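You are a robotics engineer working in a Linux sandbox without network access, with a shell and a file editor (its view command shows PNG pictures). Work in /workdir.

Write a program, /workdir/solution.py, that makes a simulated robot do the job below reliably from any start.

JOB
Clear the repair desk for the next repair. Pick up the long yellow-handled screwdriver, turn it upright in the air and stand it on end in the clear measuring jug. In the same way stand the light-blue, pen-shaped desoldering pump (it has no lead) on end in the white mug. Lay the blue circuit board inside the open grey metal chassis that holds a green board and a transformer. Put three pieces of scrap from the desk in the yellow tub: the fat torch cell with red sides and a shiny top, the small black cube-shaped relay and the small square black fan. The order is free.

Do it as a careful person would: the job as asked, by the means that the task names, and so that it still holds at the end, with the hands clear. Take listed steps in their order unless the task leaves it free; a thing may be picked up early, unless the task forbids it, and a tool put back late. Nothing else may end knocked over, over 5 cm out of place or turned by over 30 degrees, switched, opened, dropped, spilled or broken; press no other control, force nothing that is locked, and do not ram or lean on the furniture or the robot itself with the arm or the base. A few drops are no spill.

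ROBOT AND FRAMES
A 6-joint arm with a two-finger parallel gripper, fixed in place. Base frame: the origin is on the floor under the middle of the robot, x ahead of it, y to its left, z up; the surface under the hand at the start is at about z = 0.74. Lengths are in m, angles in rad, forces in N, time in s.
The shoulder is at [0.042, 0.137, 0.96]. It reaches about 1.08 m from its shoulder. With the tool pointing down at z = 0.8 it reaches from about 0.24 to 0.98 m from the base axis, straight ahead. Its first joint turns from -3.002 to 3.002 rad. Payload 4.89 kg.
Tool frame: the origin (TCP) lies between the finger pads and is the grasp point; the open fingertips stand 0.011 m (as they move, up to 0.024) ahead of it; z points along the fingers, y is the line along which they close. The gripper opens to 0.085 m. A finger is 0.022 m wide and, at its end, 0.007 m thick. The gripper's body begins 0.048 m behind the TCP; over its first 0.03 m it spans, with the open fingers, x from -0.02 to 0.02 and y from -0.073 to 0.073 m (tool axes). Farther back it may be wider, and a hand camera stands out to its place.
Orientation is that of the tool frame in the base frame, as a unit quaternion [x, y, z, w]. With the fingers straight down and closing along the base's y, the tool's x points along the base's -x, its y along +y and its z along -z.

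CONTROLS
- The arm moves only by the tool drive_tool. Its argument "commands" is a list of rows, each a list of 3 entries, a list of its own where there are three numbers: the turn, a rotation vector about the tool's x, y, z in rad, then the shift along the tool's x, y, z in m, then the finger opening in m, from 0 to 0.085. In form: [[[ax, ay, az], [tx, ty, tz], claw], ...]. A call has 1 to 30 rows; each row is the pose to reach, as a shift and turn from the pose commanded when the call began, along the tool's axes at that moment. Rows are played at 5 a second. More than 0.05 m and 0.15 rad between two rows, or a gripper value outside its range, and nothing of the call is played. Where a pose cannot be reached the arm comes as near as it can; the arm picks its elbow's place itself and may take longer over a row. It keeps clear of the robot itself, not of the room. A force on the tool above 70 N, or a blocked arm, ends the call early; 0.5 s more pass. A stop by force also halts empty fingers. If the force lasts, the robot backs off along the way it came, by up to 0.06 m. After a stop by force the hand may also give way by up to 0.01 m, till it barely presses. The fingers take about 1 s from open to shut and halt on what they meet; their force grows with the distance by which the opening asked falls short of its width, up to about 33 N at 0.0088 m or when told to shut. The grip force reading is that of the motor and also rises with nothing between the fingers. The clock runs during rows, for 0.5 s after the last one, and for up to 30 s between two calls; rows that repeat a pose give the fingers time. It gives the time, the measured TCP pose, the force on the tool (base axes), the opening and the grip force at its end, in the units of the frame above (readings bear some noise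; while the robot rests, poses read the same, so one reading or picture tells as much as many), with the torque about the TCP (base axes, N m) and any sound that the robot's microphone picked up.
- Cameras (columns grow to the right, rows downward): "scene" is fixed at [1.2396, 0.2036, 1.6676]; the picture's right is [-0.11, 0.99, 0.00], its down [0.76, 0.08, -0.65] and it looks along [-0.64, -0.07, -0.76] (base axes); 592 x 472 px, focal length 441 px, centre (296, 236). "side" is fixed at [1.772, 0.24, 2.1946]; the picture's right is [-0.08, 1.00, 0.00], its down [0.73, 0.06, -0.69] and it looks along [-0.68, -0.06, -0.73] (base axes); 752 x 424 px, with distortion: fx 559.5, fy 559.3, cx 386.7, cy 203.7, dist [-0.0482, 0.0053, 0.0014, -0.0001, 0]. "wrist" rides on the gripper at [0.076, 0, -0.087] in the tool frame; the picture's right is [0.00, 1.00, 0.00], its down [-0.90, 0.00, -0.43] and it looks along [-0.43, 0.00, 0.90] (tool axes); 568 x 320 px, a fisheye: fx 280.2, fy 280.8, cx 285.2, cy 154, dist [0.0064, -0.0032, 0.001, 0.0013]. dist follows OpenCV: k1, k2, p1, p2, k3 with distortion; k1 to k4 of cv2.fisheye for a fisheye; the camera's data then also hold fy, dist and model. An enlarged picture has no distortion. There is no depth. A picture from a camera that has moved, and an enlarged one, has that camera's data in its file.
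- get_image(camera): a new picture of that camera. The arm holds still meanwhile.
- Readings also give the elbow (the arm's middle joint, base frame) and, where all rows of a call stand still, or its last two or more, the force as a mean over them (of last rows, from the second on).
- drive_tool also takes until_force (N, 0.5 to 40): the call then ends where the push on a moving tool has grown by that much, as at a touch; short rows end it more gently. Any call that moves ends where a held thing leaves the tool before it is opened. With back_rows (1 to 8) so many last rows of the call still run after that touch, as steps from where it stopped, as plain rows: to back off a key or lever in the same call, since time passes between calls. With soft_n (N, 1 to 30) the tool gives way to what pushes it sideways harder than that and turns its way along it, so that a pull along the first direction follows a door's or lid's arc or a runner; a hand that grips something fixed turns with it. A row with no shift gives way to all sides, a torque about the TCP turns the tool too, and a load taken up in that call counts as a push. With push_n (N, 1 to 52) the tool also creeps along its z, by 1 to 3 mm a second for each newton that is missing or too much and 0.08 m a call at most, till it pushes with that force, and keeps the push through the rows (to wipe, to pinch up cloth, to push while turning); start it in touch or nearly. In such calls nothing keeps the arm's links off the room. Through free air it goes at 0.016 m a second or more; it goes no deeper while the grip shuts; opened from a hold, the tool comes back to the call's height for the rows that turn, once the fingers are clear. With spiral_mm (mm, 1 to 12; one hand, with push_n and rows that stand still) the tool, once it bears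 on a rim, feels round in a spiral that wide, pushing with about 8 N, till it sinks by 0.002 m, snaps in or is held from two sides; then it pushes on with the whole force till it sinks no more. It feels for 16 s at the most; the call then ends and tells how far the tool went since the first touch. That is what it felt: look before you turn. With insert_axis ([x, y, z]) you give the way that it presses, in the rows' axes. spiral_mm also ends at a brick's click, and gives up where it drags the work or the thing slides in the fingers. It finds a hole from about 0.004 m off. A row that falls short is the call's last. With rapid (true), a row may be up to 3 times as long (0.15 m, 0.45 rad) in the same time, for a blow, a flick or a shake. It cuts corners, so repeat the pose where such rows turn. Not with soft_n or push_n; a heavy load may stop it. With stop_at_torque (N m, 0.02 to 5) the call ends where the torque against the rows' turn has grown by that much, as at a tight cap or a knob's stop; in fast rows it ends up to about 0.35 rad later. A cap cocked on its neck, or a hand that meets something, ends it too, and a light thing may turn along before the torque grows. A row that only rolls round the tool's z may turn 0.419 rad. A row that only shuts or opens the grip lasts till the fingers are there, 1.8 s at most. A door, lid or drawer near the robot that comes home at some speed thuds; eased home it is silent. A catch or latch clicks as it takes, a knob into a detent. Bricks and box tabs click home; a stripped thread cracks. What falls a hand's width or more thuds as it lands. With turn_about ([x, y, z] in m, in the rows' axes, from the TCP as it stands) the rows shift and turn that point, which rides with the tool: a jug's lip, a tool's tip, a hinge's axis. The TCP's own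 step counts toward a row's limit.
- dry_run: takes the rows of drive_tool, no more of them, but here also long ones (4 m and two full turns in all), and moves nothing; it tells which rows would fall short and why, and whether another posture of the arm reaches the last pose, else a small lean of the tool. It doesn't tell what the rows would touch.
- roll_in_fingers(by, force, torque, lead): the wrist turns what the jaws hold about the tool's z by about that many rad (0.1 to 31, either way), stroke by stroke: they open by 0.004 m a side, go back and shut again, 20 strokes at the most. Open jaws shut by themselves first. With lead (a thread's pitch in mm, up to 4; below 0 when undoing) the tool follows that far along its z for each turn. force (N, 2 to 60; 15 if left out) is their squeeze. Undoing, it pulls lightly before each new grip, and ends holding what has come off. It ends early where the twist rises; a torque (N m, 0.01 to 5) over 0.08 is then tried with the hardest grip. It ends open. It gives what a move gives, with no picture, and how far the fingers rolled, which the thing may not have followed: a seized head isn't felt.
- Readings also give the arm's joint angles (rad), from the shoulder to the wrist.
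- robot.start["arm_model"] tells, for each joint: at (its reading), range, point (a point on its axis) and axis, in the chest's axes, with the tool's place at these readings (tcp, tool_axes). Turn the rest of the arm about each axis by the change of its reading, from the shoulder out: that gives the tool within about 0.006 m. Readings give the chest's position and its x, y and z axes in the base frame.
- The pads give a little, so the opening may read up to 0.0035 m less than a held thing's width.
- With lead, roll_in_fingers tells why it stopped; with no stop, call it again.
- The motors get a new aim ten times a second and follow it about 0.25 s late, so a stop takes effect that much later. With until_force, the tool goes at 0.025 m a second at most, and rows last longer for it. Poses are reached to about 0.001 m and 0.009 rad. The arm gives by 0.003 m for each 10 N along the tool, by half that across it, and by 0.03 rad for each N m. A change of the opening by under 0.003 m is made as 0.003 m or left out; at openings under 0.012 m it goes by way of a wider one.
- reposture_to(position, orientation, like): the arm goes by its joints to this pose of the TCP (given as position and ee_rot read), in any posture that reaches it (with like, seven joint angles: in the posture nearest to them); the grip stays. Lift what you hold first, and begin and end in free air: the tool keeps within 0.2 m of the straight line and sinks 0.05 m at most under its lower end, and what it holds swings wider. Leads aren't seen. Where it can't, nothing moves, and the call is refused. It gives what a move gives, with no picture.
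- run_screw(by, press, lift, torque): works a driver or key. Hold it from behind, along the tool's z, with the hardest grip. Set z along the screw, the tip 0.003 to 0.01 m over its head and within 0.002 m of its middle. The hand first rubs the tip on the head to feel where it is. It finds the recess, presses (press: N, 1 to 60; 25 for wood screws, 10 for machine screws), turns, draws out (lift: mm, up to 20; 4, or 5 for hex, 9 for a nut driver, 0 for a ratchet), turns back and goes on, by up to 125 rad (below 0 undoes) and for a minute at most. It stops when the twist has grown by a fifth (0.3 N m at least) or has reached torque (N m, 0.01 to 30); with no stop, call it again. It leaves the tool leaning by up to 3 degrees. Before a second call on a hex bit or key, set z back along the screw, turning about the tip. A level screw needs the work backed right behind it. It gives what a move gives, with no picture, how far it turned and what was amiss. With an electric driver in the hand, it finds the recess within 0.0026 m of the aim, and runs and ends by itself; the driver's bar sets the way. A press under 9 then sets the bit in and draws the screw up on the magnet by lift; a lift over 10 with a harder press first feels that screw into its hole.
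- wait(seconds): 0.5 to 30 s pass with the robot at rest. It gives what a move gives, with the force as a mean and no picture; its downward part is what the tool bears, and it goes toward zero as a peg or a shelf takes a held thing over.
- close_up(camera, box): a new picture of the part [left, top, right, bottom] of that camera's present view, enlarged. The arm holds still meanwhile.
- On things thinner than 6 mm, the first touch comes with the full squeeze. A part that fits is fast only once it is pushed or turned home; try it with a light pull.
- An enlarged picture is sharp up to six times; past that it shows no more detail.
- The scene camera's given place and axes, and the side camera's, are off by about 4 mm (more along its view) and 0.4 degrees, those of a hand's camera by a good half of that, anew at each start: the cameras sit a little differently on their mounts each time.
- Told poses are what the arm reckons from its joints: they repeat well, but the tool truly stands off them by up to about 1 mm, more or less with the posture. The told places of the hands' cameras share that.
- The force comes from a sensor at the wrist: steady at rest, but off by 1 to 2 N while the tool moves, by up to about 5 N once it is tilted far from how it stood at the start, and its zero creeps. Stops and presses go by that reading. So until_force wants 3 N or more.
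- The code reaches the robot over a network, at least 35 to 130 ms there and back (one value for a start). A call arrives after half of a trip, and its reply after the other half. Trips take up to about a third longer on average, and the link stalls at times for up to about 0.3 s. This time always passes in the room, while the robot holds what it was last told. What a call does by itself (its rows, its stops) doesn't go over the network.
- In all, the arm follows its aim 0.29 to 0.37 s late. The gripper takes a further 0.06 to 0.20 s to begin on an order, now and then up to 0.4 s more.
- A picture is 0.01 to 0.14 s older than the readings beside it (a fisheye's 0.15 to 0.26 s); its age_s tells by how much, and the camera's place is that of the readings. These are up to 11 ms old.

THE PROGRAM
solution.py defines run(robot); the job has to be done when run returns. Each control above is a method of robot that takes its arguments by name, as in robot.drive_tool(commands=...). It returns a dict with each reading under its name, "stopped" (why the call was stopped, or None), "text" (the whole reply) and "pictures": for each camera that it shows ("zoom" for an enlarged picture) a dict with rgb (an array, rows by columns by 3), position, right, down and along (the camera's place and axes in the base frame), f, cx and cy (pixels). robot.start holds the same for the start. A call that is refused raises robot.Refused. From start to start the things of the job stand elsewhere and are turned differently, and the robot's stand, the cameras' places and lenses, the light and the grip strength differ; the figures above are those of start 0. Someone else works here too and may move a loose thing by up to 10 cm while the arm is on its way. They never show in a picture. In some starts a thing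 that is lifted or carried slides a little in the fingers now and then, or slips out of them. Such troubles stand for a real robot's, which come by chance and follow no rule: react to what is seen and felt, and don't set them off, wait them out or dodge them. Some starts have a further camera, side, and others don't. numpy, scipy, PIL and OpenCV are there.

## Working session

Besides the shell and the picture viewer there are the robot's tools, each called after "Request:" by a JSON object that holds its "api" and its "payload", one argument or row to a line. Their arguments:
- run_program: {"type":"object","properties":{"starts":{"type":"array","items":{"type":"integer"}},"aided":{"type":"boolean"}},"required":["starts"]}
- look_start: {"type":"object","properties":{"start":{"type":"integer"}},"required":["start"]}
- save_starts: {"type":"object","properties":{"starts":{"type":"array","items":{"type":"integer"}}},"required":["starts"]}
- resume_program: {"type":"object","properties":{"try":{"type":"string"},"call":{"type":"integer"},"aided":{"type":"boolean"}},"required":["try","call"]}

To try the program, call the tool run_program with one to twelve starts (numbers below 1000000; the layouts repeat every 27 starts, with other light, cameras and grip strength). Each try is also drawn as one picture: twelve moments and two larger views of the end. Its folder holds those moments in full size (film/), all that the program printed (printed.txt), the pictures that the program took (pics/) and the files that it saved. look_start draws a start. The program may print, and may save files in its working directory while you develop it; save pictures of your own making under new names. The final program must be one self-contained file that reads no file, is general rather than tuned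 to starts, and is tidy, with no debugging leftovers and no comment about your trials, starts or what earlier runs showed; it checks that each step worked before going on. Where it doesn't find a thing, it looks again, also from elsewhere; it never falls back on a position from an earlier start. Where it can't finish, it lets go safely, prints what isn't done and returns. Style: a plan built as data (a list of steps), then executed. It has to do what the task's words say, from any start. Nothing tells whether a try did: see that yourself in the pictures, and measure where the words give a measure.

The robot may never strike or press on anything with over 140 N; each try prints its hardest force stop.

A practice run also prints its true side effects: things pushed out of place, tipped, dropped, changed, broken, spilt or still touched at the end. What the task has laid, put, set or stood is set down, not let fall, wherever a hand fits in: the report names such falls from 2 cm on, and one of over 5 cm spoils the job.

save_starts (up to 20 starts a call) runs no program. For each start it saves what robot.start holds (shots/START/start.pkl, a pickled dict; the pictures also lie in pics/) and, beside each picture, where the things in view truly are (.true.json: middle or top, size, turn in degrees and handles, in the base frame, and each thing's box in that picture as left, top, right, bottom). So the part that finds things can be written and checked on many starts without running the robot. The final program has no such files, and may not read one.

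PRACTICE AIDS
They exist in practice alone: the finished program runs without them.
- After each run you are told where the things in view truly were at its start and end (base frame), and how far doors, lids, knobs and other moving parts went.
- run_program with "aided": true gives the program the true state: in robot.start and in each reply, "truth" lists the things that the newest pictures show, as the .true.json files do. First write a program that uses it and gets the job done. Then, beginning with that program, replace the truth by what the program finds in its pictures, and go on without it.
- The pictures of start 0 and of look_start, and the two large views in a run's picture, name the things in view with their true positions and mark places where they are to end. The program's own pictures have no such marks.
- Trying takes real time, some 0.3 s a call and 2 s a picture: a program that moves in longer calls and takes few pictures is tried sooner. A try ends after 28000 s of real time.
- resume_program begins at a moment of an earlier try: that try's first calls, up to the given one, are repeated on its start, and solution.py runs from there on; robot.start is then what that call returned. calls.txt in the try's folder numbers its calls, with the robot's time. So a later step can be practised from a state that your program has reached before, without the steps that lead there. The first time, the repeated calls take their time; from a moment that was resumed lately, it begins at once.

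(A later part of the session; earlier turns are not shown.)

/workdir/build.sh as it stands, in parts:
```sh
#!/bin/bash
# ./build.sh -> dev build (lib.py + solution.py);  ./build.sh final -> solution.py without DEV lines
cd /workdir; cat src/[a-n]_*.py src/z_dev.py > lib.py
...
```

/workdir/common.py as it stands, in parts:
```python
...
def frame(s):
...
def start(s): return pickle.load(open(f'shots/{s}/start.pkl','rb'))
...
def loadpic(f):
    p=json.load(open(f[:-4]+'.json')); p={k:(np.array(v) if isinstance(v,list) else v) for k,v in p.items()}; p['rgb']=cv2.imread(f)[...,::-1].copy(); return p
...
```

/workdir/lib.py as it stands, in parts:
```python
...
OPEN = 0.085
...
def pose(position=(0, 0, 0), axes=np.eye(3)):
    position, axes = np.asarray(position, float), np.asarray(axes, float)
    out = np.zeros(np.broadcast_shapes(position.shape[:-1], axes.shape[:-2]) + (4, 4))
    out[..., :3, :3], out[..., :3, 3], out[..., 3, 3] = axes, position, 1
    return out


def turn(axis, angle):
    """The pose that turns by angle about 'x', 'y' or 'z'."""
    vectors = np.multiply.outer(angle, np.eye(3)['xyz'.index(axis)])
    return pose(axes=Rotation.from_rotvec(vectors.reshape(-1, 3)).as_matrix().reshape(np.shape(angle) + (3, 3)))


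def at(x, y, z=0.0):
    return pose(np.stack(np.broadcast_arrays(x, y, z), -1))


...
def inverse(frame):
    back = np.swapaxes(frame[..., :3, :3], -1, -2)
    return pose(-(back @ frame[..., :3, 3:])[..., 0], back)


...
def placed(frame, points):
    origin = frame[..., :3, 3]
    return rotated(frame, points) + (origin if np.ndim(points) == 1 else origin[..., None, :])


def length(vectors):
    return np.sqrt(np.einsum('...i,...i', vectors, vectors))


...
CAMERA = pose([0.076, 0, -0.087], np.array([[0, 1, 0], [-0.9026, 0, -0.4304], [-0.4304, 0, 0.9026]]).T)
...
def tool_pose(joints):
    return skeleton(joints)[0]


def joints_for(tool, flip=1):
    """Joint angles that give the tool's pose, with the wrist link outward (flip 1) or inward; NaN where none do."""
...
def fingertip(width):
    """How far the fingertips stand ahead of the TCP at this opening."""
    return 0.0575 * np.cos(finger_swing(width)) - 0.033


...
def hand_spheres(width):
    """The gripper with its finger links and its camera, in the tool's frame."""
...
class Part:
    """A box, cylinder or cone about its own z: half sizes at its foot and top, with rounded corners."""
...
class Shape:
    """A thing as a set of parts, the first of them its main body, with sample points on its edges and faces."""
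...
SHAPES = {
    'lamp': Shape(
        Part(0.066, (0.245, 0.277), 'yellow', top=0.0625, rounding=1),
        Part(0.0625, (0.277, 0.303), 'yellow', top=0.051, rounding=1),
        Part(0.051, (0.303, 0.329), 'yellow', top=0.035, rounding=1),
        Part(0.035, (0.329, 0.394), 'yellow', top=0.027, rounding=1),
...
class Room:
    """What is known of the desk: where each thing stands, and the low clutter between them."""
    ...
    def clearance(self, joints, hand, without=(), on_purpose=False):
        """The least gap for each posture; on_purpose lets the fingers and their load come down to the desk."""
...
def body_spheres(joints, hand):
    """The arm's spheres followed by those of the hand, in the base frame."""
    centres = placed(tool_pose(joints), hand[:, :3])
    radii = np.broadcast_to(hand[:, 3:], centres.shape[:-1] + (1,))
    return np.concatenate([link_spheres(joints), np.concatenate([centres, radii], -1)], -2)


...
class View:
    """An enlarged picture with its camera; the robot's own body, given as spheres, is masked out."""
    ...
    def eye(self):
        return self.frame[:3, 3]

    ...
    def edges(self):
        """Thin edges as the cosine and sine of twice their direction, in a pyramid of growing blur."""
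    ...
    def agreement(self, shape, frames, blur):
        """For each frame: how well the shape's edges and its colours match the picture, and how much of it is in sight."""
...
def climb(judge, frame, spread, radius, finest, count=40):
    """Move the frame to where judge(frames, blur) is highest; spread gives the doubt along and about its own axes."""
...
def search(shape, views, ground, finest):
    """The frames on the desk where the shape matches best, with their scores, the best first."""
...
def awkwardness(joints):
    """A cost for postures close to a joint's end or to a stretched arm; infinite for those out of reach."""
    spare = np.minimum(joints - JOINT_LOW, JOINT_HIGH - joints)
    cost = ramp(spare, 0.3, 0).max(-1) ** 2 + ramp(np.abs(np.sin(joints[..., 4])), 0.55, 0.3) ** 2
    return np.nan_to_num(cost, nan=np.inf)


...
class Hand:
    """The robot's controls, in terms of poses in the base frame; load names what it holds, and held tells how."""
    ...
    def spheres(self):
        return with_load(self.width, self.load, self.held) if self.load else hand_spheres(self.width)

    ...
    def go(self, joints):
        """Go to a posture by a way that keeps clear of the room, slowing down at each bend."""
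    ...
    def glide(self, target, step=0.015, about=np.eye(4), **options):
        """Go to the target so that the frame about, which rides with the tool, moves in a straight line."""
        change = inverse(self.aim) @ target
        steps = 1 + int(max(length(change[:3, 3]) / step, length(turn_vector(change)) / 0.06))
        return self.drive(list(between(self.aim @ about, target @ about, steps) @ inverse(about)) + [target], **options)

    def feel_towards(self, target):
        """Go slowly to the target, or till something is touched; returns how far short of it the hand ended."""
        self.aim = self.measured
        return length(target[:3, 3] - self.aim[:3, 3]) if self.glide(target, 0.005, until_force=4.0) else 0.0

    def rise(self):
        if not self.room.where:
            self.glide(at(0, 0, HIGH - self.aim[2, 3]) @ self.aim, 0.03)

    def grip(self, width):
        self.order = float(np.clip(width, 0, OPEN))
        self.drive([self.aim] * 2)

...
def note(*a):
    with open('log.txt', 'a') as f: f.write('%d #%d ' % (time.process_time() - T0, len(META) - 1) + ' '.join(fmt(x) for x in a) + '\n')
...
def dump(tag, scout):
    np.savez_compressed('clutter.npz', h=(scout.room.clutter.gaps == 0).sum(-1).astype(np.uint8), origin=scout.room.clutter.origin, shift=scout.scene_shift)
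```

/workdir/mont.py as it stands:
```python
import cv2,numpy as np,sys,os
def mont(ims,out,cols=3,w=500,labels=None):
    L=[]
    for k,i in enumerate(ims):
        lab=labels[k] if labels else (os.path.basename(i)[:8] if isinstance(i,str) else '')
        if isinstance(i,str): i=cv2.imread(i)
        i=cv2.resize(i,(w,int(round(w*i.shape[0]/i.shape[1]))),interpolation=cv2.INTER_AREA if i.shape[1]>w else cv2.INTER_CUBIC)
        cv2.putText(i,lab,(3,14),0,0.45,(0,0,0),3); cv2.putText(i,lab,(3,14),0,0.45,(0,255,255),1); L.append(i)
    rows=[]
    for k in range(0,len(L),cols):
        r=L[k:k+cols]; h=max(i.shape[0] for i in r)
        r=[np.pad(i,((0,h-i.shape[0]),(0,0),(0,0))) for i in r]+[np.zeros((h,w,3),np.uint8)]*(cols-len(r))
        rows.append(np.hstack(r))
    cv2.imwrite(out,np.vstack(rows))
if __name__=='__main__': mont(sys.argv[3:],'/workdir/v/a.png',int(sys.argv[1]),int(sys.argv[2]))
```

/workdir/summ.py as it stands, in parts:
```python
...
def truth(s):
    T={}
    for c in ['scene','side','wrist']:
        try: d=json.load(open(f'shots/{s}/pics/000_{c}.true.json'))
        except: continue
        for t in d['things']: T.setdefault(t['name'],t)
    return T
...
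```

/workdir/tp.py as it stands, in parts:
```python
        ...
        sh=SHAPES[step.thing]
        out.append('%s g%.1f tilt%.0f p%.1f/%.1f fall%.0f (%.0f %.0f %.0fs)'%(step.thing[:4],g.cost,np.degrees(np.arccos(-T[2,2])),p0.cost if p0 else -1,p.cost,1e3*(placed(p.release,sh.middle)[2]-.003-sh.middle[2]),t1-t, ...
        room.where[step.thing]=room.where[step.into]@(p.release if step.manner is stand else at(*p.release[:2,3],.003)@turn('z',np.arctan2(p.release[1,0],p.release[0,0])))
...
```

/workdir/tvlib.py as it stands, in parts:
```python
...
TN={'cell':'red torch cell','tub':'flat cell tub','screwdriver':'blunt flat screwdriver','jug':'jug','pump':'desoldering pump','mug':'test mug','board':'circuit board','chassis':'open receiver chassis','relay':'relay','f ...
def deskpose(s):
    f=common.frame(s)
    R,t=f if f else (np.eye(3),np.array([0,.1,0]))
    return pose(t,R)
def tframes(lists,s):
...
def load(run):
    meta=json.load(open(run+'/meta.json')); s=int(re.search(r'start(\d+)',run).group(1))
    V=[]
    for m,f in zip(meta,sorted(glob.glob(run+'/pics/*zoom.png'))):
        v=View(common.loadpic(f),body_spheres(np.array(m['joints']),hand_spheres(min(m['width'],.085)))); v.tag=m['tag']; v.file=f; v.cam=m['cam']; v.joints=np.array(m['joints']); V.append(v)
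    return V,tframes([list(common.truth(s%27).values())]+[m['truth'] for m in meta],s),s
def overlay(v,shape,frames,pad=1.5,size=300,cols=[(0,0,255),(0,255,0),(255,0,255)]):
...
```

View /workdir/v/a.png

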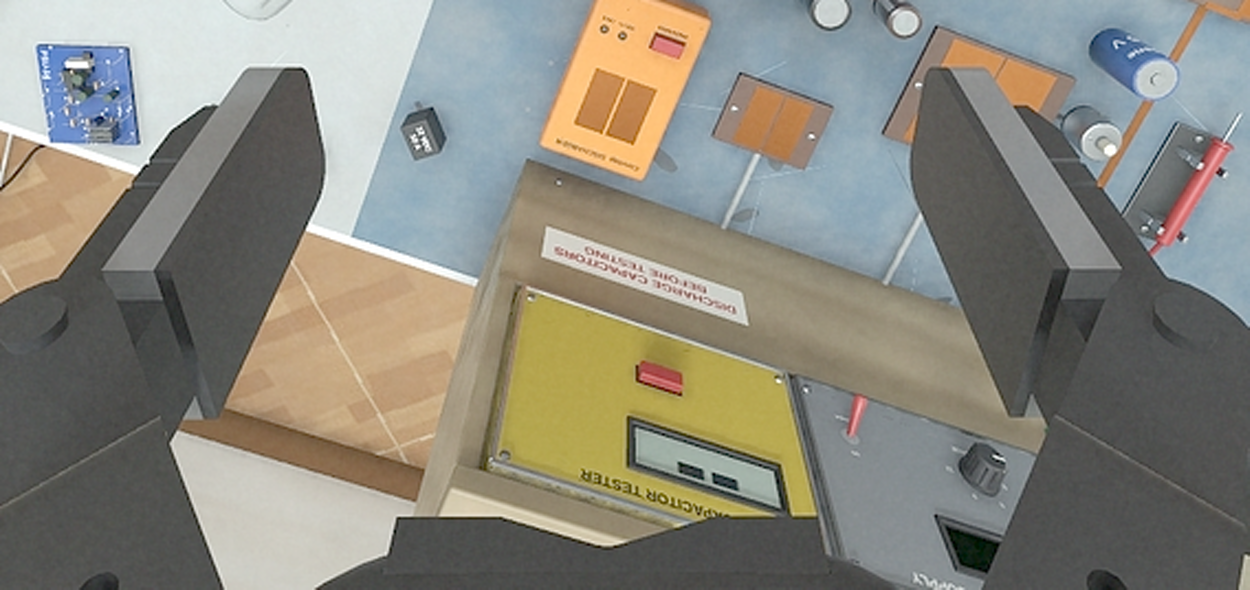

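```bash
cd /workdir && cat > cal2.py <<'E'
from tvlib import *
import pickle
D=pickle.load(open('cal1.pkl','rb'))
tipz=fingertip(OPEN)
PADS=Shape(*[Part((0.011,0.00375),(tipz-0.0375,tipz),frame=at(0,side*(OPEN/2+0.00375))) for side in(-1,1)])
R=[]
for run,(C,files) in D.items():
    V=[View(common.loadpic(f),np.zeros((0,4))) for f in files[:10]]
    for v in V: v.frame=CAMERA
    res=[]
    for k in range(2):
        f,m=climb(partial(score,PADS,V),np.eye(4),[.004]*3+[0]*3,PADS.radius,.0003,60); res.append(f)
    C2=inverse(CAMERA)@inverse(f)@CAMERA; tip=placed(inverse(CAMERA),[0,0,0.005])
    d=(placed(C2,tip)-placed(C,tip))*1e3; R.append(d)
    print(run[5:],'%.2f'%m,(C2[:3,3]*1e3).round(1),((res[0]-res[1])[:3,3]*1e3).round(1),'truth',((placed(C,tip)-tip)*1e3).round(1),'diff',d.round(1))
print(np.mean(R,0),np.std(R,0))
f2=f; im=[overlay(V[k],PADS,[f2],1.05,600)[200:420] for k in(3,5)]; cv2.imwrite('v/a.png',np.vstack(im))
m=json.load(open('runs/010_start0/meta.json'))[3]; p=common.loadpic(D['runs/010_start0'][1][3]); print((inverse(tool_pose(np.array(m['joints'])))@View(p,np.zeros((0,4))).frame).round(4))
for s in (0,1,2,7):
    st=common.start(s); print((inverse(pose(st['position'],Rotation.from_quat(st['ee_rot']).as_matrix()))@View(st['pictures']['wrist'],np.zeros((0,4))).frame)[:3].round(4).tolist(),st['pictures']['wrist']['f'])
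E
python3 cal2.py
```

```text
006_start1 0.48 [1.1 0.  2.7] [-0.1  0.   0.1] truth [-0.6  2.6  2.3] diff [ 1.8 -2.5  0.4]
006_start10 0.43 [0.3 0.9 0.6] [0.  0.  0.1] truth [ 2.8  1.6 -0.3] diff [-2.6 -0.8  0.8]
006_start18 0.47 [ 2.4 -2.3 -2.5] [-0.  -0.   0.1] truth [ 3.3 -1.6 -3.5] diff [-0.9 -0.7  1. ]
006_start20 0.43 [-3.  -1.7 -1.5] [ 0.   0.  -0.8] truth [-5.   0.8 -2.6] diff [ 2.1 -2.5  1.1]
006_start21 0.47 [-0.9 -3.  -3.5] [ 0.  -0.   0.1] truth [-1.6 -1.4 -4.4] diff [ 0.7 -1.6  0.9]
006_start23 0.43 [ 2.4 -0.9  2. ] [-0.1  0.   0.1] truth [3.7 1.6 0.6] diff [-1.3 -2.5  1.5]
006_start4 0.45 [ 0.9 -1.6  7.8] [0.  0.1 1.7] truth [0.2 1.4 6.4] diff [ 0.6 -3.   1.4]
006_start6 0.42 [-1.3  0.  -6.1] [-0.  0.  0.] truth [-0.7  2.6 -7.7] diff [-0.6 -2.6  1.6]
005_start25 0.40 [ 0.2 -0.7 -1.7] [ 0.  -0.1  1. ] truth [-0.6  0.7 -2.5] diff [ 0.9 -1.4  0.8]
010_start0 0.40 [ 1.9 -0.2  1. ] [-0.   0.   0.1] truth [ 2.5 -0.7  1.2] diff [-0.6  0.4 -0.2]
[ 0.01231249 -1.71428575  0.92728554] [1.37159543 1.03311741 0.51658003]
[[ 1.700e-03 -9.022e-01 -4.314e-01  7.630e-02]
 [ 1.000e+00  1.400e-03  1.200e-03  7.000e-04]
 [-5.000e-04 -4.314e-01  9.022e-01 -8.750e-02]
 [ 0.000e+00  0.000e+00  0.000e+00  1.000e+00]]
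[[0.0013, -0.9026, -0.4304, 0.0766], [1.0, 0.0012, 0.0004, 0.0001], [0.0002, -0.4304, 0.9026, -0.0864]] 280.2
[[-0.0007, -0.9029, -0.4299, 0.0767], [1.0, -0.0003, -0.0008, 0.0003], [0.0006, -0.4299, 0.9029, -0.0868]] 280.2
[[0.0005, -0.9027, -0.4302, 0.0761], [1.0, 0.0007, -0.0004, -0.0004], [0.0006, -0.4302, 0.9027, -0.0867]] 280.2
[[0.0008, -0.9026, -0.4304, 0.0754], [1.0, 0.0009, -0.0002, 0.0006], [0.0006, -0.4304, 0.9026, -0.0868]] 280.2
```

```bash
cd /workdir && cat > cal3.py <<'E'
from tvlib import *
import pickle
from scipy.optimize import minimize
D=pickle.load(open('cal1.pkl','rb'))
tipz=fingertip(OPEN)
def mk(p): return Shape(*[Part((p[0],p[1]),(tipz-p[2],tipz),frame=at(0,side*(OPEN/2+p[1]+p[3]))) for side in(-1,1)])
sets=[]
for run,(C,files) in list(D.items())[::3]:
    V=[View(common.loadpic(f),np.zeros((0,4))) for f in files[:10]]
    v=V[0]; v.edges=[np.mean([w.edges[k] for w in V],0) for k in range(6)]; v.frame=CAMERA; sets.append(v)
def ev(p): 
    S=mk(p); return np.mean([climb(partial(score,S,[v]),np.eye(4),[.004]*3+[0]*3,S.radius,.0003,60)[1] for v in sets])
p=np.array([.011,.00375,.0375,0])
for it in range(2):
  for k in range(4):
    c=[p+np.eye(4)[k]*d for d in np.arange(-4,5)*[.0003,.00015,.0005,.0005][k]]; e=[ev(q) for q in c]; p=c[np.argmax(e)]; print(k,np.round(e,2))
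print(p)
S=mk(p); v=sets[-1]; f=climb(partial(score,S,[v]),np.eye(4),[.004]*3+[0]*3,S.radius,.0003,60)[0]
v.rgb=np.repeat((255*length(v.edges[0]).clip(0,1)).astype('uint8')[...,None],3,2)
cv2.imwrite('v/a.png',overlay(v,S,[f],1.05,1200)[380:820])
E
python3 cal3.py
```

```text
0 [0.48 0.56 0.57 0.51 0.44 0.41 0.41 0.39 0.4 ]
1 [0.48 0.53 0.54 0.58 0.57 0.54 0.52 0.48 0.44]
2 [0.57 0.59 0.59 0.58 0.57 0.57 0.58 0.58 0.59]
3 [0.45 0.5  0.55 0.57 0.58 0.56 0.51 0.44 0.4 ]
0 [0.42 0.44 0.47 0.54 0.58 0.58 0.51 0.44 0.42]
1 [0.42 0.49 0.54 0.58 0.59 0.57 0.55 0.52 0.47]
2 [0.53 0.55 0.56 0.59 0.58 0.58 0.58 0.58 0.58]
3 [0.45 0.5  0.55 0.59 0.59 0.55 0.48 0.43 0.41]
[ 0.0104  0.0036  0.036  -0.0005]
```

View /workdir/v/a.png

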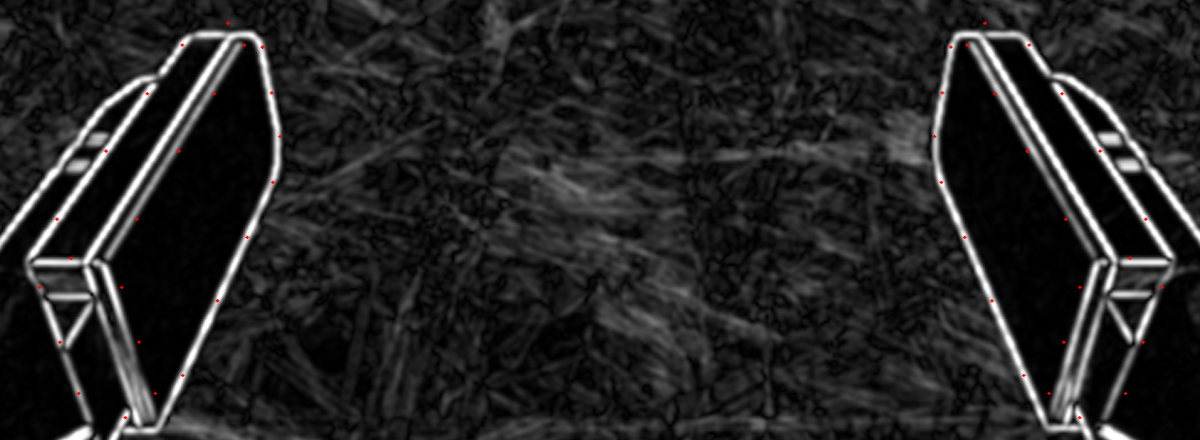

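```bash
cd /workdir && cat > cal3.py <<'E'
from tvlib import *
import pickle
D=pickle.load(open('cal1.pkl','rb'))
tipz=fingertip(OPEN)
def mk(p): return Shape(*[Part(half,span,rounding=p[5],frame=at(0,0,tipz-.01875)@turn('x',side*np.pi/2)) for side in(-1,1) for half,span in (((p[0],p[1]),(OPEN/2+p[2],OPEN/2+p[3])),((p[0]-p[4],p[1]-p[4]),(OPEN/2,OPEN/2+p[2])))])
sets=[]
for run,(C,files) in list(D.items()):
    V=[View(common.loadpic(f),np.zeros((0,4))) for f in files[:10]]
    v=V[0]; v.edges=[np.mean([w.edges[k] for w in V],0) for k in range(6)]; v.frame=CAMERA; sets.append(v)
def ft(S,v): return climb(partial(score,S,[v]),np.eye(4),[.004]*3+[0]*3,S.radius,.0003,60)
def ev(p): 
    S=mk(p); return np.mean([ft(S,v)[1] for v in sets[::3]])
p=np.array([.011,.01875,.0012,.0075,.0005,.15])
for it in range(2):
  for k in range(1,6):
    c=[p+np.eye(6)[k]*d for d in np.arange(-3,4)*[.0003,.0003,.0002,.0002,.00015,.04][k]]; e=[ev(q) for q in c]; p=c[np.argmax(e)]
  print(p,max(e))
S=mk(p); R=[]; out={}
for v,(run,(C,files)) in zip(sets,D.items()):
    (f,m),(g,_)=ft(S,v),ft(S,v)
    C2=inverse(CAMERA)@inverse(f)@CAMERA; tip=placed(inverse(CAMERA),[0,0,0.005]); d=(placed(C2,tip)-placed(C,tip))*1e3; R.append(d); out[run]=C2
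    print(run[5:],'%.2f'%m,(C2[:3,3]*1e3).round(1),((f-g)[:3,3]*1e3).round(1),'diff',d.round(1))
print(np.mean(R,0),np.std(R,0)); pickle.dump(out,open('cal3.pkl','wb'))
v.rgb=np.repeat((255*length(v.edges[0]).clip(0,1)).astype('uint8')[...,None],3,2)
cv2.imwrite('v/a.png',overlay(v,S,[f],1.05,1200)[380:820])
E
python3 cal3.py
cat > cal4.py <<'E'
from tvlib import *
import pickle
D=pickle.load(open('cal1.pkl','rb')); G=pickle.load(open('cal3.pkl','rb')); tip=placed(inverse(CAMERA),[0,0,0.0])
for run,(C,files) in D.items():
    meta=json.load(open(run+'/meta.json')); s=int(re.search(r'start(\d+)',run).group(1)); allf=sorted(glob.glob(run+'/pics/*zoom.png'))
    V=[View(common.loadpic(f),body_spheres(np.array(meta[allf.index(f)]['joints']),hand_spheres(.085))) for f in files]
    F=tframes([list(common.truth(s%27).values())]+[m['truth'] for m in meta],s)
    pairs=[(n,v) for n in ('tub','board','relay','cell','fan') for v in V if v.agreement(SHAPES[n],F[n][None],.002)[2][0]>.8 and length(v.eye-F[n][:3,3])<.5]
    o=[]
    for K in (np.eye(4),G[run],C):
        E=[]
        for n,v in pairs:
            t=v.frame.copy(); v.frame=t@K; f,m=climb(partial(score,SHAPES[n],[v]),F[n],(.004,.004,0,0,0,.03),SHAPES[n].radius,.001); v.frame=t; E.append((f-F[n])[:2,3]*1e3)
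        o.append('%.1f/%.1f'%(np.median(length(np.array(E))),length(np.array(E)).max()))
    print(run[5:],len(pairs),o)
E
python3 cal4.py
```

```text
[0.011   0.01785 0.0018  0.0069  0.00035 0.23   ] 0.597802812933105
[1.100e-02 1.845e-02 1.600e-03 6.700e-03 5.000e-05 2.300e-01] 0.6421097556812861
006_start1 0.68 [1.1 1.2 2.7] [-0.   0.   0.1] diff [ 1.7 -1.4  0.4]
006_start10 0.62 [0.2 1.7 1. ] [-0.   0.  -0.5] diff [-2.6  0.1  1.3]
006_start18 0.63 [ 2.4 -1.4 -1.9] [-0. -0.  0.] diff [-0.9  0.1  1.6]
006_start20 0.61 [-3.  -0.1 -2. ] [-0.  0.  0.] diff [ 2.1 -0.9  0.6]
006_start21 0.67 [-0.8 -1.6 -3.7] [ 0. -0. -0.] diff [ 0.7 -0.1  0.7]
006_start23 0.62 [ 2.4  1.4 -0. ] [-0. -0.  0.] diff [-1.4 -0.2 -0.6]
006_start4 0.67 [0.8 0.2 6.4] [-0.1 -0.  -0. ] diff [ 0.6 -1.2 -0.1]
006_start6 0.60 [-1.2  1.  -5.7] [0. 0. 0.] diff [-0.5 -1.7  2. ]
005_start25 0.36 [ 0.3  0.7 -2.1] [ 0.1 -0.  -0. ] diff [0.9 0.  0.4]
010_start0 0.60 [1.9 0.5 1.4] [ 0. -0. -0.] diff [-0.6  1.2  0.2]
[ 5.54896225e-04 -4.00657933e-01  6.43303096e-01] [1.38651689 0.81942835 0.74877058]
006_start1 3 ['2.2/3.7', '2.7/3.2', '1.6/4.2']
006_start10 2 ['1.3/1.6', '2.1/2.4', '1.1/1.6']
006_start18 2 ['5.6/6.2', '2.4/2.4', '1.9/2.2']
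006_start20 2 ['3.9/4.6', '1.3/1.6', '1.0/1.7']
006_start21 2 ['2.3/3.0', '1.3/1.9', '1.1/1.6']
006_start23 2 ['2.3/2.9', '1.5/2.8', '1.1/1.8']
006_start4 2 ['2.2/2.3', '1.4/1.8', '0.5/0.8']
006_start6 2 ['2.6/3.3', '1.9/3.0', '1.0/1.7']
005_start25 15 ['1.8/3.3', '1.8/3.0', '1.6/2.6']
010_start0 5 ['3.5/4.9', '1.7/2.9', '1.0/1.7']
```

```bash
cd /workdir && cat > mkprobe.py <<'E'
import sys
from tvlib import *
s=int(sys.argv[1]); F=tframes([list(common.truth(k).values()) for k in range(s%27,40,27)],s)
open('solution.py','w').write(open('lib.py').read()+'\nWHERE='+repr({k:v.round(5).tolist() for k,v in F.items()})+'\n'+open(sys.argv[2]).read())
E
cat > src/x_touch.py <<'E'
def run(robot):
    room=Room(); hand=Hand(robot,room); hand.rise()
    room.where={k:pose(np.array(v)[:3,3],Rotation.from_matrix(np.array(v)[:3,:3]).as_matrix()) for k,v in WHERE.items()}
    hand.grip(0.012)
    for name,r0,r1,heads,zs in (('lamp',.125,.02,(90,135,180),(.255,.29,.325,.36,.385)),('steam cleaner',.17,.03,(90,115,),(.15,.22,.27,.31))):
        c=room.where[name][:3,3]
        for h in heads:
            for z in zs:
                ok=False
                for down in (0.1,.3,.5,.7):
                  for sk in (0,.4,-.4,.8,-.8):
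                    for roll in (0,np.pi,np.pi/2,-np.pi/2):
                        T=lambda r:pose(c)@turn('z',np.radians(h))@at(r,0,z)@turn('z',sk)@turn('y',-np.pi/2-down)@turn('z',roll)@at(0,0,-fingertip(.012))
                        J=joints_for(np.array([T(r) for r in np.linspace(r0,r1,5)]))
                        if room.clearance(J,hand.spheres(),(name,)).min()>.035 and room.clearance(J[:1],hand.spheres())[0]>.03 and awkwardness(J).max()<.5: ok=True; break
                    if ok: break
                  if ok: break
                if not ok: note(name,h,z,'no pose'); continue
                try: hand.go(J[0])
                except Setback as e: note(name,h,z,e); continue
                s=hand.feel_towards(T(r1)); p=placed(hand.measured,(0,0,fingertip(.012)))-c
                note('R',name,h,z,'down',down,'skew',sk,'r',length(p[:2]),hand.reading['contact_force'],hand.reading['moment'])
                hand.glide(T(r0),.03)
    B=room.where['board']
    for x in (0,):
        G=B@at(x,0,.005)@turn('y',np.pi)@turn('z',np.pi)@at(0,0,-fingertip(.058))
        C=np.array([G@turn('z',a)@turn('y',p) for a in(0,np.pi) for p in(-.3,-.15,0,.15,.3)]); G=C[room.clearance(joints_for(C),hand_spheres(.082),('board',),True).argmax()]
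        hand.grip(.082); hand.go(joints_for(G@at(0,0,-.05))); note('short',hand.feel_towards(G)); hand.grip(0); note('R width',hand.width)
        hand.glide(at(0,0,.02)@G); note('R width',hand.width); hand.feel_towards(G); hand.grip(.082); hand.glide(G@at(0,0,-.05))
E
python3 mkprobe.py 0 src/x_touch.py
```

```text
(no output)
```

Request:
{"api": "run_program", "payload": {
  "starts": [0],
  "aided": true
}}

```text
start 0: the program crashed; ended at 236 s after 77 calls; force stops 0; side effects: none; picture: runs/011_start0/film.png
truly, at the start (base frame, m): red torch cell middle [0.224, 0.358, 0.771], turned 78.0 degrees; flat cell tub middle [0.551, -0.126, 0.78], turned 83.0 degrees; blunt flat screwdriver middle [0.319, 0.26, 0.75], turned 180.0 degrees; jug top [0.714, -0.04, 0.744], turned 59.0 degrees; desoldering pump middle [0.393, 0.53, 0.75], turned -5.0 degrees; test mug top [0.259, 0.145, 0.747], turned 44.0 degrees; circuit board middle [0.942, -0.106, 0.747], turned 19.0 degrees; open receiver chassis middle [0.36, -0.085, 0.772], turned -82.0 degrees; relay middle [0.873, 0.148, 0.752], turned 39.0 degrees; salvaged fan middle [0.727, -0.201, 0.75], turned 137.0 degrees; pliers middle [0.457, 0.174, 0.748], turned -90.0 degrees; stubby screwdriver middle [0.54, 0.15, 0.756], turned -80.0 degrees; remote tester power switch middle [0.596, 0.16, 0.771], turned to -0.0 degrees (shut 0.0, open 44.0); open-backed remote power button middle [0.553, 0.278, 0.764], slid to -0.0 (shut 0.0, open 0.003); remote tester middle [0.645, 0.175, 0.777], turned -115.0 degrees; open-backed remote middle [0.52, 0.34, 0.751], turned -152.0 degrees
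truly, at the end (base frame, m): red torch cell middle [0.224, 0.358, 0.771], turned 78.0 degrees; flat cell tub middle [0.551, -0.126, 0.78], turned 83.0 degrees; blunt flat screwdriver middle [0.319, 0.26, 0.75], turned 180.0 degrees; jug top [0.714, -0.04, 0.744], turned 59.0 degrees; desoldering pump middle [0.393, 0.53, 0.75], turned -5.0 degrees; circuit board middle [0.942, -0.106, 0.747], turned 19.0 degrees; open receiver chassis middle [0.36, -0.085, 0.772], turned -82.0 degrees; relay middle [0.873, 0.148, 0.752], turned 39.0 degrees; salvaged fan middle [0.727, -0.201, 0.75], turned 137.0 degrees; tuner module middle [0.935, 0.033, 0.747], turned 92.0 degrees; measuring jug middle [0.722, -0.027, 0.812], turned 59.0 degrees; dead steam cleaner middle [0.864, -0.339, 0.907], turned -92.0 degrees; second salvaged fan rotor middle [0.727, -0.201, 0.751], turned to 0.0 degrees (shut 0.0, open 360.0); remote tester middle [0.645, 0.175, 0.777], turned -115.0 degrees; capacitor discharger middle [0.77, 0.275, 0.757], turned -90.0 degrees; speaker driver middle [0.555, -0.297, 0.757], turned -129.0 degrees
truly, parts that move: remote tester power switch turns from 0 (shut) to 44 (open) degrees: -0 at the start, -0 to -0 on the way, -0 at the end; open-backed remote power button slides from 0 (shut) to 3 (open) mm: -0 at the start, -0 to -0 on the way, -0 at the end; yellow clamp lamp top switch turns from 0 (shut) to 44 (open) degrees: -0 at the start, -0 to -0 on the way, -0 at the end; second salvaged fan rotor turns from 0 (shut) to 360 (open) degrees: 0 at the start, 0 to 0 on the way, 0 at the end
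Traceback (most recent call last):
  File "solution.py", line 1389, in run
    hand.grip(.082); hand.go(joints_for(G@at(0,0,-.05))); note('short',hand.feel_towards(G)); hand.grip(0); note('R width',hand.width)
                     ~~~~~~~^^^^^^^^^^^^^^^^^^^^^^^^^^^^
  File "solution.py", line 1014, in go
    raise Setback(why)
<run_path>.Setback: stopped in row 25: the arm was blocked (forearm on something outside); the commanded pose is now the measured one
```

```bash
cd /workdir; grep -v 'force on the tool changed' runs/011_start0/log.txt | cut -c1-150
```

```text
0 #-1 R lamp 90 0.255 down 0.100 skew 0.800 r 0.065 [0.900 3.9 0.900] [0.010 0.190 -0.380]
0 #-1 R lamp 90 0.290 down 0.100 skew 0.800 r 0.065 [0.800 4.2 0.800] [0.030 0.190 -0.430]
0 #-1 R lamp 90 0.325 down 0.100 skew 0.800 r 0.064 [0.900 3.5 1.000] [0.050 0.210 -0.390]
0 #-1 R lamp 90 0.360 down 0.100 skew 0.800 r 0.035 [0.400 3.8 1.000] [0.020 0.190 -0.440]
0 #-1 R lamp 90 0.385 down 0.100 skew 0.800 r 0.035 [1.300 4.2 1.000] [0.020 0.190 -0.400]
0 #-1 R lamp 135 0.255 down 0.100 skew 0 r 0.057 [-0.400 3.6 0.300] [0.080 0.230 -0.420]
0 #-1 R lamp 135 0.290 down 0.100 skew 0 r 0.057 [-0.400 3.4 0.900] [0.030 0.220 -0.370]
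0 #-1 R lamp 135 0.325 down 0.100 skew 0 r 0.055 [-0.300 3.6 0.200] [0.020 0.200 -0.400]
0 #-1 R lamp 135 0.360 down 0.100 skew 0 r 0.027 [-0.100 3.5 1.100] [0.020 0.200 -0.410]
0 #-1 R lamp 135 0.385 down 0.100 skew 0 r 0.027 [-0.200 3.3 1.000] [0.000 0.160 -0.400]
0 #-1 R lamp 180 0.255 down 0.100 skew -0.800 r 0.065 [0.100 2.700 0.400] [0.030 0.170 -0.420]
0 #-1 R lamp 180 0.290 down 0.100 skew -0.800 r 0.065 [-0.600 2.300 0.500] [0.040 0.200 -0.440]
0 #-1 R lamp 180 0.325 down 0.100 skew -0.800 r 0.064 [0.300 3.1 0.400] [0.000 0.160 -0.410]
0 #-1 R lamp 180 0.360 down 0.100 skew -0.800 r 0.035 [0.300 2.800 0.300] [-0.020 0.140 -0.390]
0 #-1 R lamp 180 0.385 down 0.100 skew -0.800 r 0.035 [-1.300 2.000 0.800] [-0.010 0.130 -0.390]
0 #-1 R steam cleaner 90 0.150 down 0.700 skew -0.400 r 0.094 [-0.600 3.3 -3.4] [-0.610 0.200 0.080]
1 #-1 R steam cleaner 90 0.220 down 0.700 skew 0 r 0.084 [0.100 2.700 -2.600] [-0.530 0.110 -0.130]
1 #-1 R steam cleaner 90 0.270 down 0.700 skew 0 r 0.069 [-0.400 2.800 -2.400] [-0.480 0.060 -0.070]
1 #-1 R steam cleaner 90 0.310 down 0.700 skew 0 r 0.044 [0.200 2.700 -2.500] [-0.490 0.110 -0.120]
2 #-1 R steam cleaner 115 0.150 down 0.700 skew -0.800 r 0.083 [-0.500 2.700 -3.5] [-0.570 0.180 0.040]
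3 #-1 R steam cleaner 115 0.220 down 0.700 skew -0.800 r 0.076 [-0.100 2.500 -3.0] [-0.500 0.210 -0.010]
3 #-1 R steam cleaner 115 0.270 down 0.700 skew -0.400 r 0.060 [-0.200 2.700 -2.500] [-0.490 0.070 -0.080]
4 #-1 R steam cleaner 115 0.310 down 0.700 skew -0.400 r 0.039 [-0.100 2.700 -2.500] [-0.490 0.080 -0.090]
4 #-1 stop 236.2 stopped in row 25: the arm was blocked (forearm on something outside); [0.100 -0.400 0.300]
```

```bash
cd /workdir
cat > t2.py <<'E'
import json,numpy as np
meta=json.load(open('runs/010_start0/meta.json'))
for n in ('blunt flat screwdriver','desoldering pump'):
    last=None
    for k,m in enumerate(meta):
        for t in m['truth']:
            if t['name']==n and t.get('centre')!=last:
                last=t['centre']; print(k,m['t'],m['load'],{a:b for a,b in t.items() if a not in('name','box','box_px')})
E
python3 t2.py | cut -c1-200 | awk 'NR<40'; grep -n 'pump\|mug' runs/010_start0/log.txt | head -24 | cut -c1-160
```

```text
0 6.1 None {'centre': [0.319, 0.26, 0.75], 'size': [0.202, 0.024, 0.021], 'yaw': 180.0, 'tilt': 0, 'foot_top_z': [0.74, 0.761], 'handles': [[0.375, 0.26, 0.75]]}
122 590.5 screwdriver {'centre': [0.34, 0.258, 0.817], 'size': [0.202, 0.024, 0.021], 'yaw': -180.0, 'tilt': 0, 'foot_top_z': [0.807, 0.828], 'handles': [[0.396, 0.258, 0.817]]}
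124 600.2 screwdriver {'centre': [0.71, -0.037, 1.023], 'size': [0.202, 0.024, 0.021], 'yaw': 170.0, 'tilt': 89, 'foot_top_z': [0.922, 1.125], 'handles': [[0.711, -0.037, 1.079]]}
126 611.0 screwdriver {'centre': [0.713, -0.038, 0.845], 'size': [0.202, 0.024, 0.021], 'yaw': 38.0, 'tilt': 90, 'foot_top_z': [0.744, 0.946], 'handles': [[0.713, -0.039, 0.901]]}
127 625.5 None {'centre': [0.723, -0.039, 0.83], 'size': [0.202, 0.024, 0.021], 'yaw': 161.0, 'tilt': 58, 'foot_top_z': [0.739, 0.921], 'handles': [[0.751, -0.049, 0.877]]}
0 6.1 None {'centre': [0.393, 0.53, 0.75], 'size': [0.18, 0.019, 0.019], 'yaw': -5.0, 'tilt': 0, 'foot_top_z': [0.74, 0.759]}
230 972.1 pump {'centre': [0.349, 0.534, 0.803], 'size': [0.18, 0.019, 0.019], 'yaw': -4.0, 'tilt': 0, 'foot_top_z': [0.793, 0.813]}
232 981.8 pump {'centre': [0.263, 0.144, 0.962], 'size': [0.18, 0.019, 0.019], 'yaw': 158.0, 'tilt': 91, 'foot_top_z': [0.872, 1.052]}
234 989.7 pump {'centre': [0.264, 0.144, 0.837], 'size': [0.18, 0.019, 0.019], 'yaw': 29.0, 'tilt': 89, 'foot_top_z': [0.747, 0.927]}
235 1002.4 None {'centre': [0.276, 0.142, 0.825], 'size': [0.18, 0.019, 0.019], 'yaw': -174.0, 'tilt': 122, 'foot_top_z': [0.743, 0.906]}
3:4 #15 cand mug [[[0.256 0.142] 0.353] [[0.256 0.142] 0.353] [[0.552 -0.291] 0.198]]
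5:7 #15 cand pump [[[0.392 0.527] 0.673] [[0.392 0.527] 0.671] [[0.392 0.527] 0.670]]
190:95 #177 near mug 1 [[[0.261 0.142] 0.408] [[0.261 0.142] 0.407]]
191:96 #178 near mug 2 [[[0.260 0.141] 0.388] [[0.260 0.141] 0.387]]
192:96 #179 near mug 3 [[[0.258 0.145] 0.393] [[0.258 0.145] 0.393]]
193:101 #195 cand mug [[[0.256 0.142] 0.336] [[0.256 0.142] 0.335] [[0.554 -0.303] 0.207]]
194:101 #196 near mug 1 [[[0.255 0.144] 0.370] [[0.259 0.142] 0.364]]
195:101 #197 near mug 2 [[[0.255 0.144] 0.378] [[0.255 0.144] 0.378]]
196:102 #198 near mug 3 [[[0.255 0.145] 0.395] [[0.255 0.144] 0.395]]
197:102 #199 near mug 1 [[[0.258 0.145] 0.479] [[0.258 0.145] 0.479]]
198:102 #200 near mug 2 [[[0.259 0.142] 0.420] [[0.258 0.145] 0.411]]
199:103 #201 near mug 3 [[[0.258 0.141] 0.393] [[0.258 0.145] 0.378]]
200:103 #202 near mug 1 [[[0.547 -0.280] 0.405] [[0.548 -0.279] 0.393]]
201:104 #203 near mug 2 [[[0.547 -0.280] 0.217] [[0.547 -0.280] 0.200]]
202:104 #204 near mug 3 [[[0.553 -0.298] 0.148] [[0.553 -0.298] 0.148]]
203:104 #204 SETBACK the mug is not to be found
204:105 #205 near mug 1 [[[0.534 -0.172] 0.289] [[0.538 -0.158] 0.275]]
205:105 #206 near mug 2 [[[0.527 -0.192] 0.222] [[0.526 -0.198] 0.209]]
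206:106 #207 near mug 3 [[[0.536 -0.156] 0.195] [[0.554 -0.156] 0.190]]
207:112 #223 cand mug [[[0.256 0.142] 0.358] [[0.256 0.142] 0.358] [[0.643 0.148] 0.207]]
208:112 #224 near mug 1 [[[0.263 0.143] 0.517] [[0.263 0.143] 0.517]]
209:112 #225 near mug 2 [[[0.262 0.142] 0.479] [[0.262 0.142] 0.478]]
210:113 #226 near pump 1 [[[0.389 0.530] 0.747] [[0.389 0.530] 0.746]]
215:114 #227 track pump [1.000] [2.591 -2.558] 0.673
```

```bash
cd /workdir && python3 - <<'E'
from tvlib import *
P={}
for s in range(27):
    F=tframes([list(common.truth(k).values()) for k in range(s%27,40,27)],s); D=inverse(deskpose(s))
    for n in TN:
        if n in F: P.setdefault(n,[]).append((D@F[n])[:2,3])
for n in P: print(n,len(P[n]),np.min(P[n],0).round(2),np.max(P[n],0).round(2))
meta=json.load(open('runs/010_start0/meta.json')); fs=sorted(glob.glob('runs/010_start0/pics/*zoom.png'))
F=tframes([list(common.truth(0).values())],0); ims=[]
for k in range(16):
    v=View(common.loadpic(fs[k]),np.zeros((0,4))); ims.append(v.rgb[...,::-1].copy())
mont(ims,'v/a.png',6,260,[str(k) for k in range(16)])
E
```

```text
cell 27 [0.21 0.11] [0.51 0.55]
tub 27 [ 0.55 -0.25] [ 0.76 -0.  ]
screwdriver 27 [0.22 0.19] [0.39 0.45]
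jug 27 [ 0.63 -0.06] [0.79 0.07]
pump 27 [0.2  0.22] [0.39 0.56]
mug 26 [0.22 0.1 ] [0.37 0.36]
board 27 [ 0.58 -0.31] [0.95 0.15]
chassis 27 [ 0.26 -0.16] [ 0.38 -0.03]
relay 27 [ 0.69 -0.22] [0.91 0.2 ]
fan 27 [ 0.73 -0.2 ] [0.98 0.12]
```

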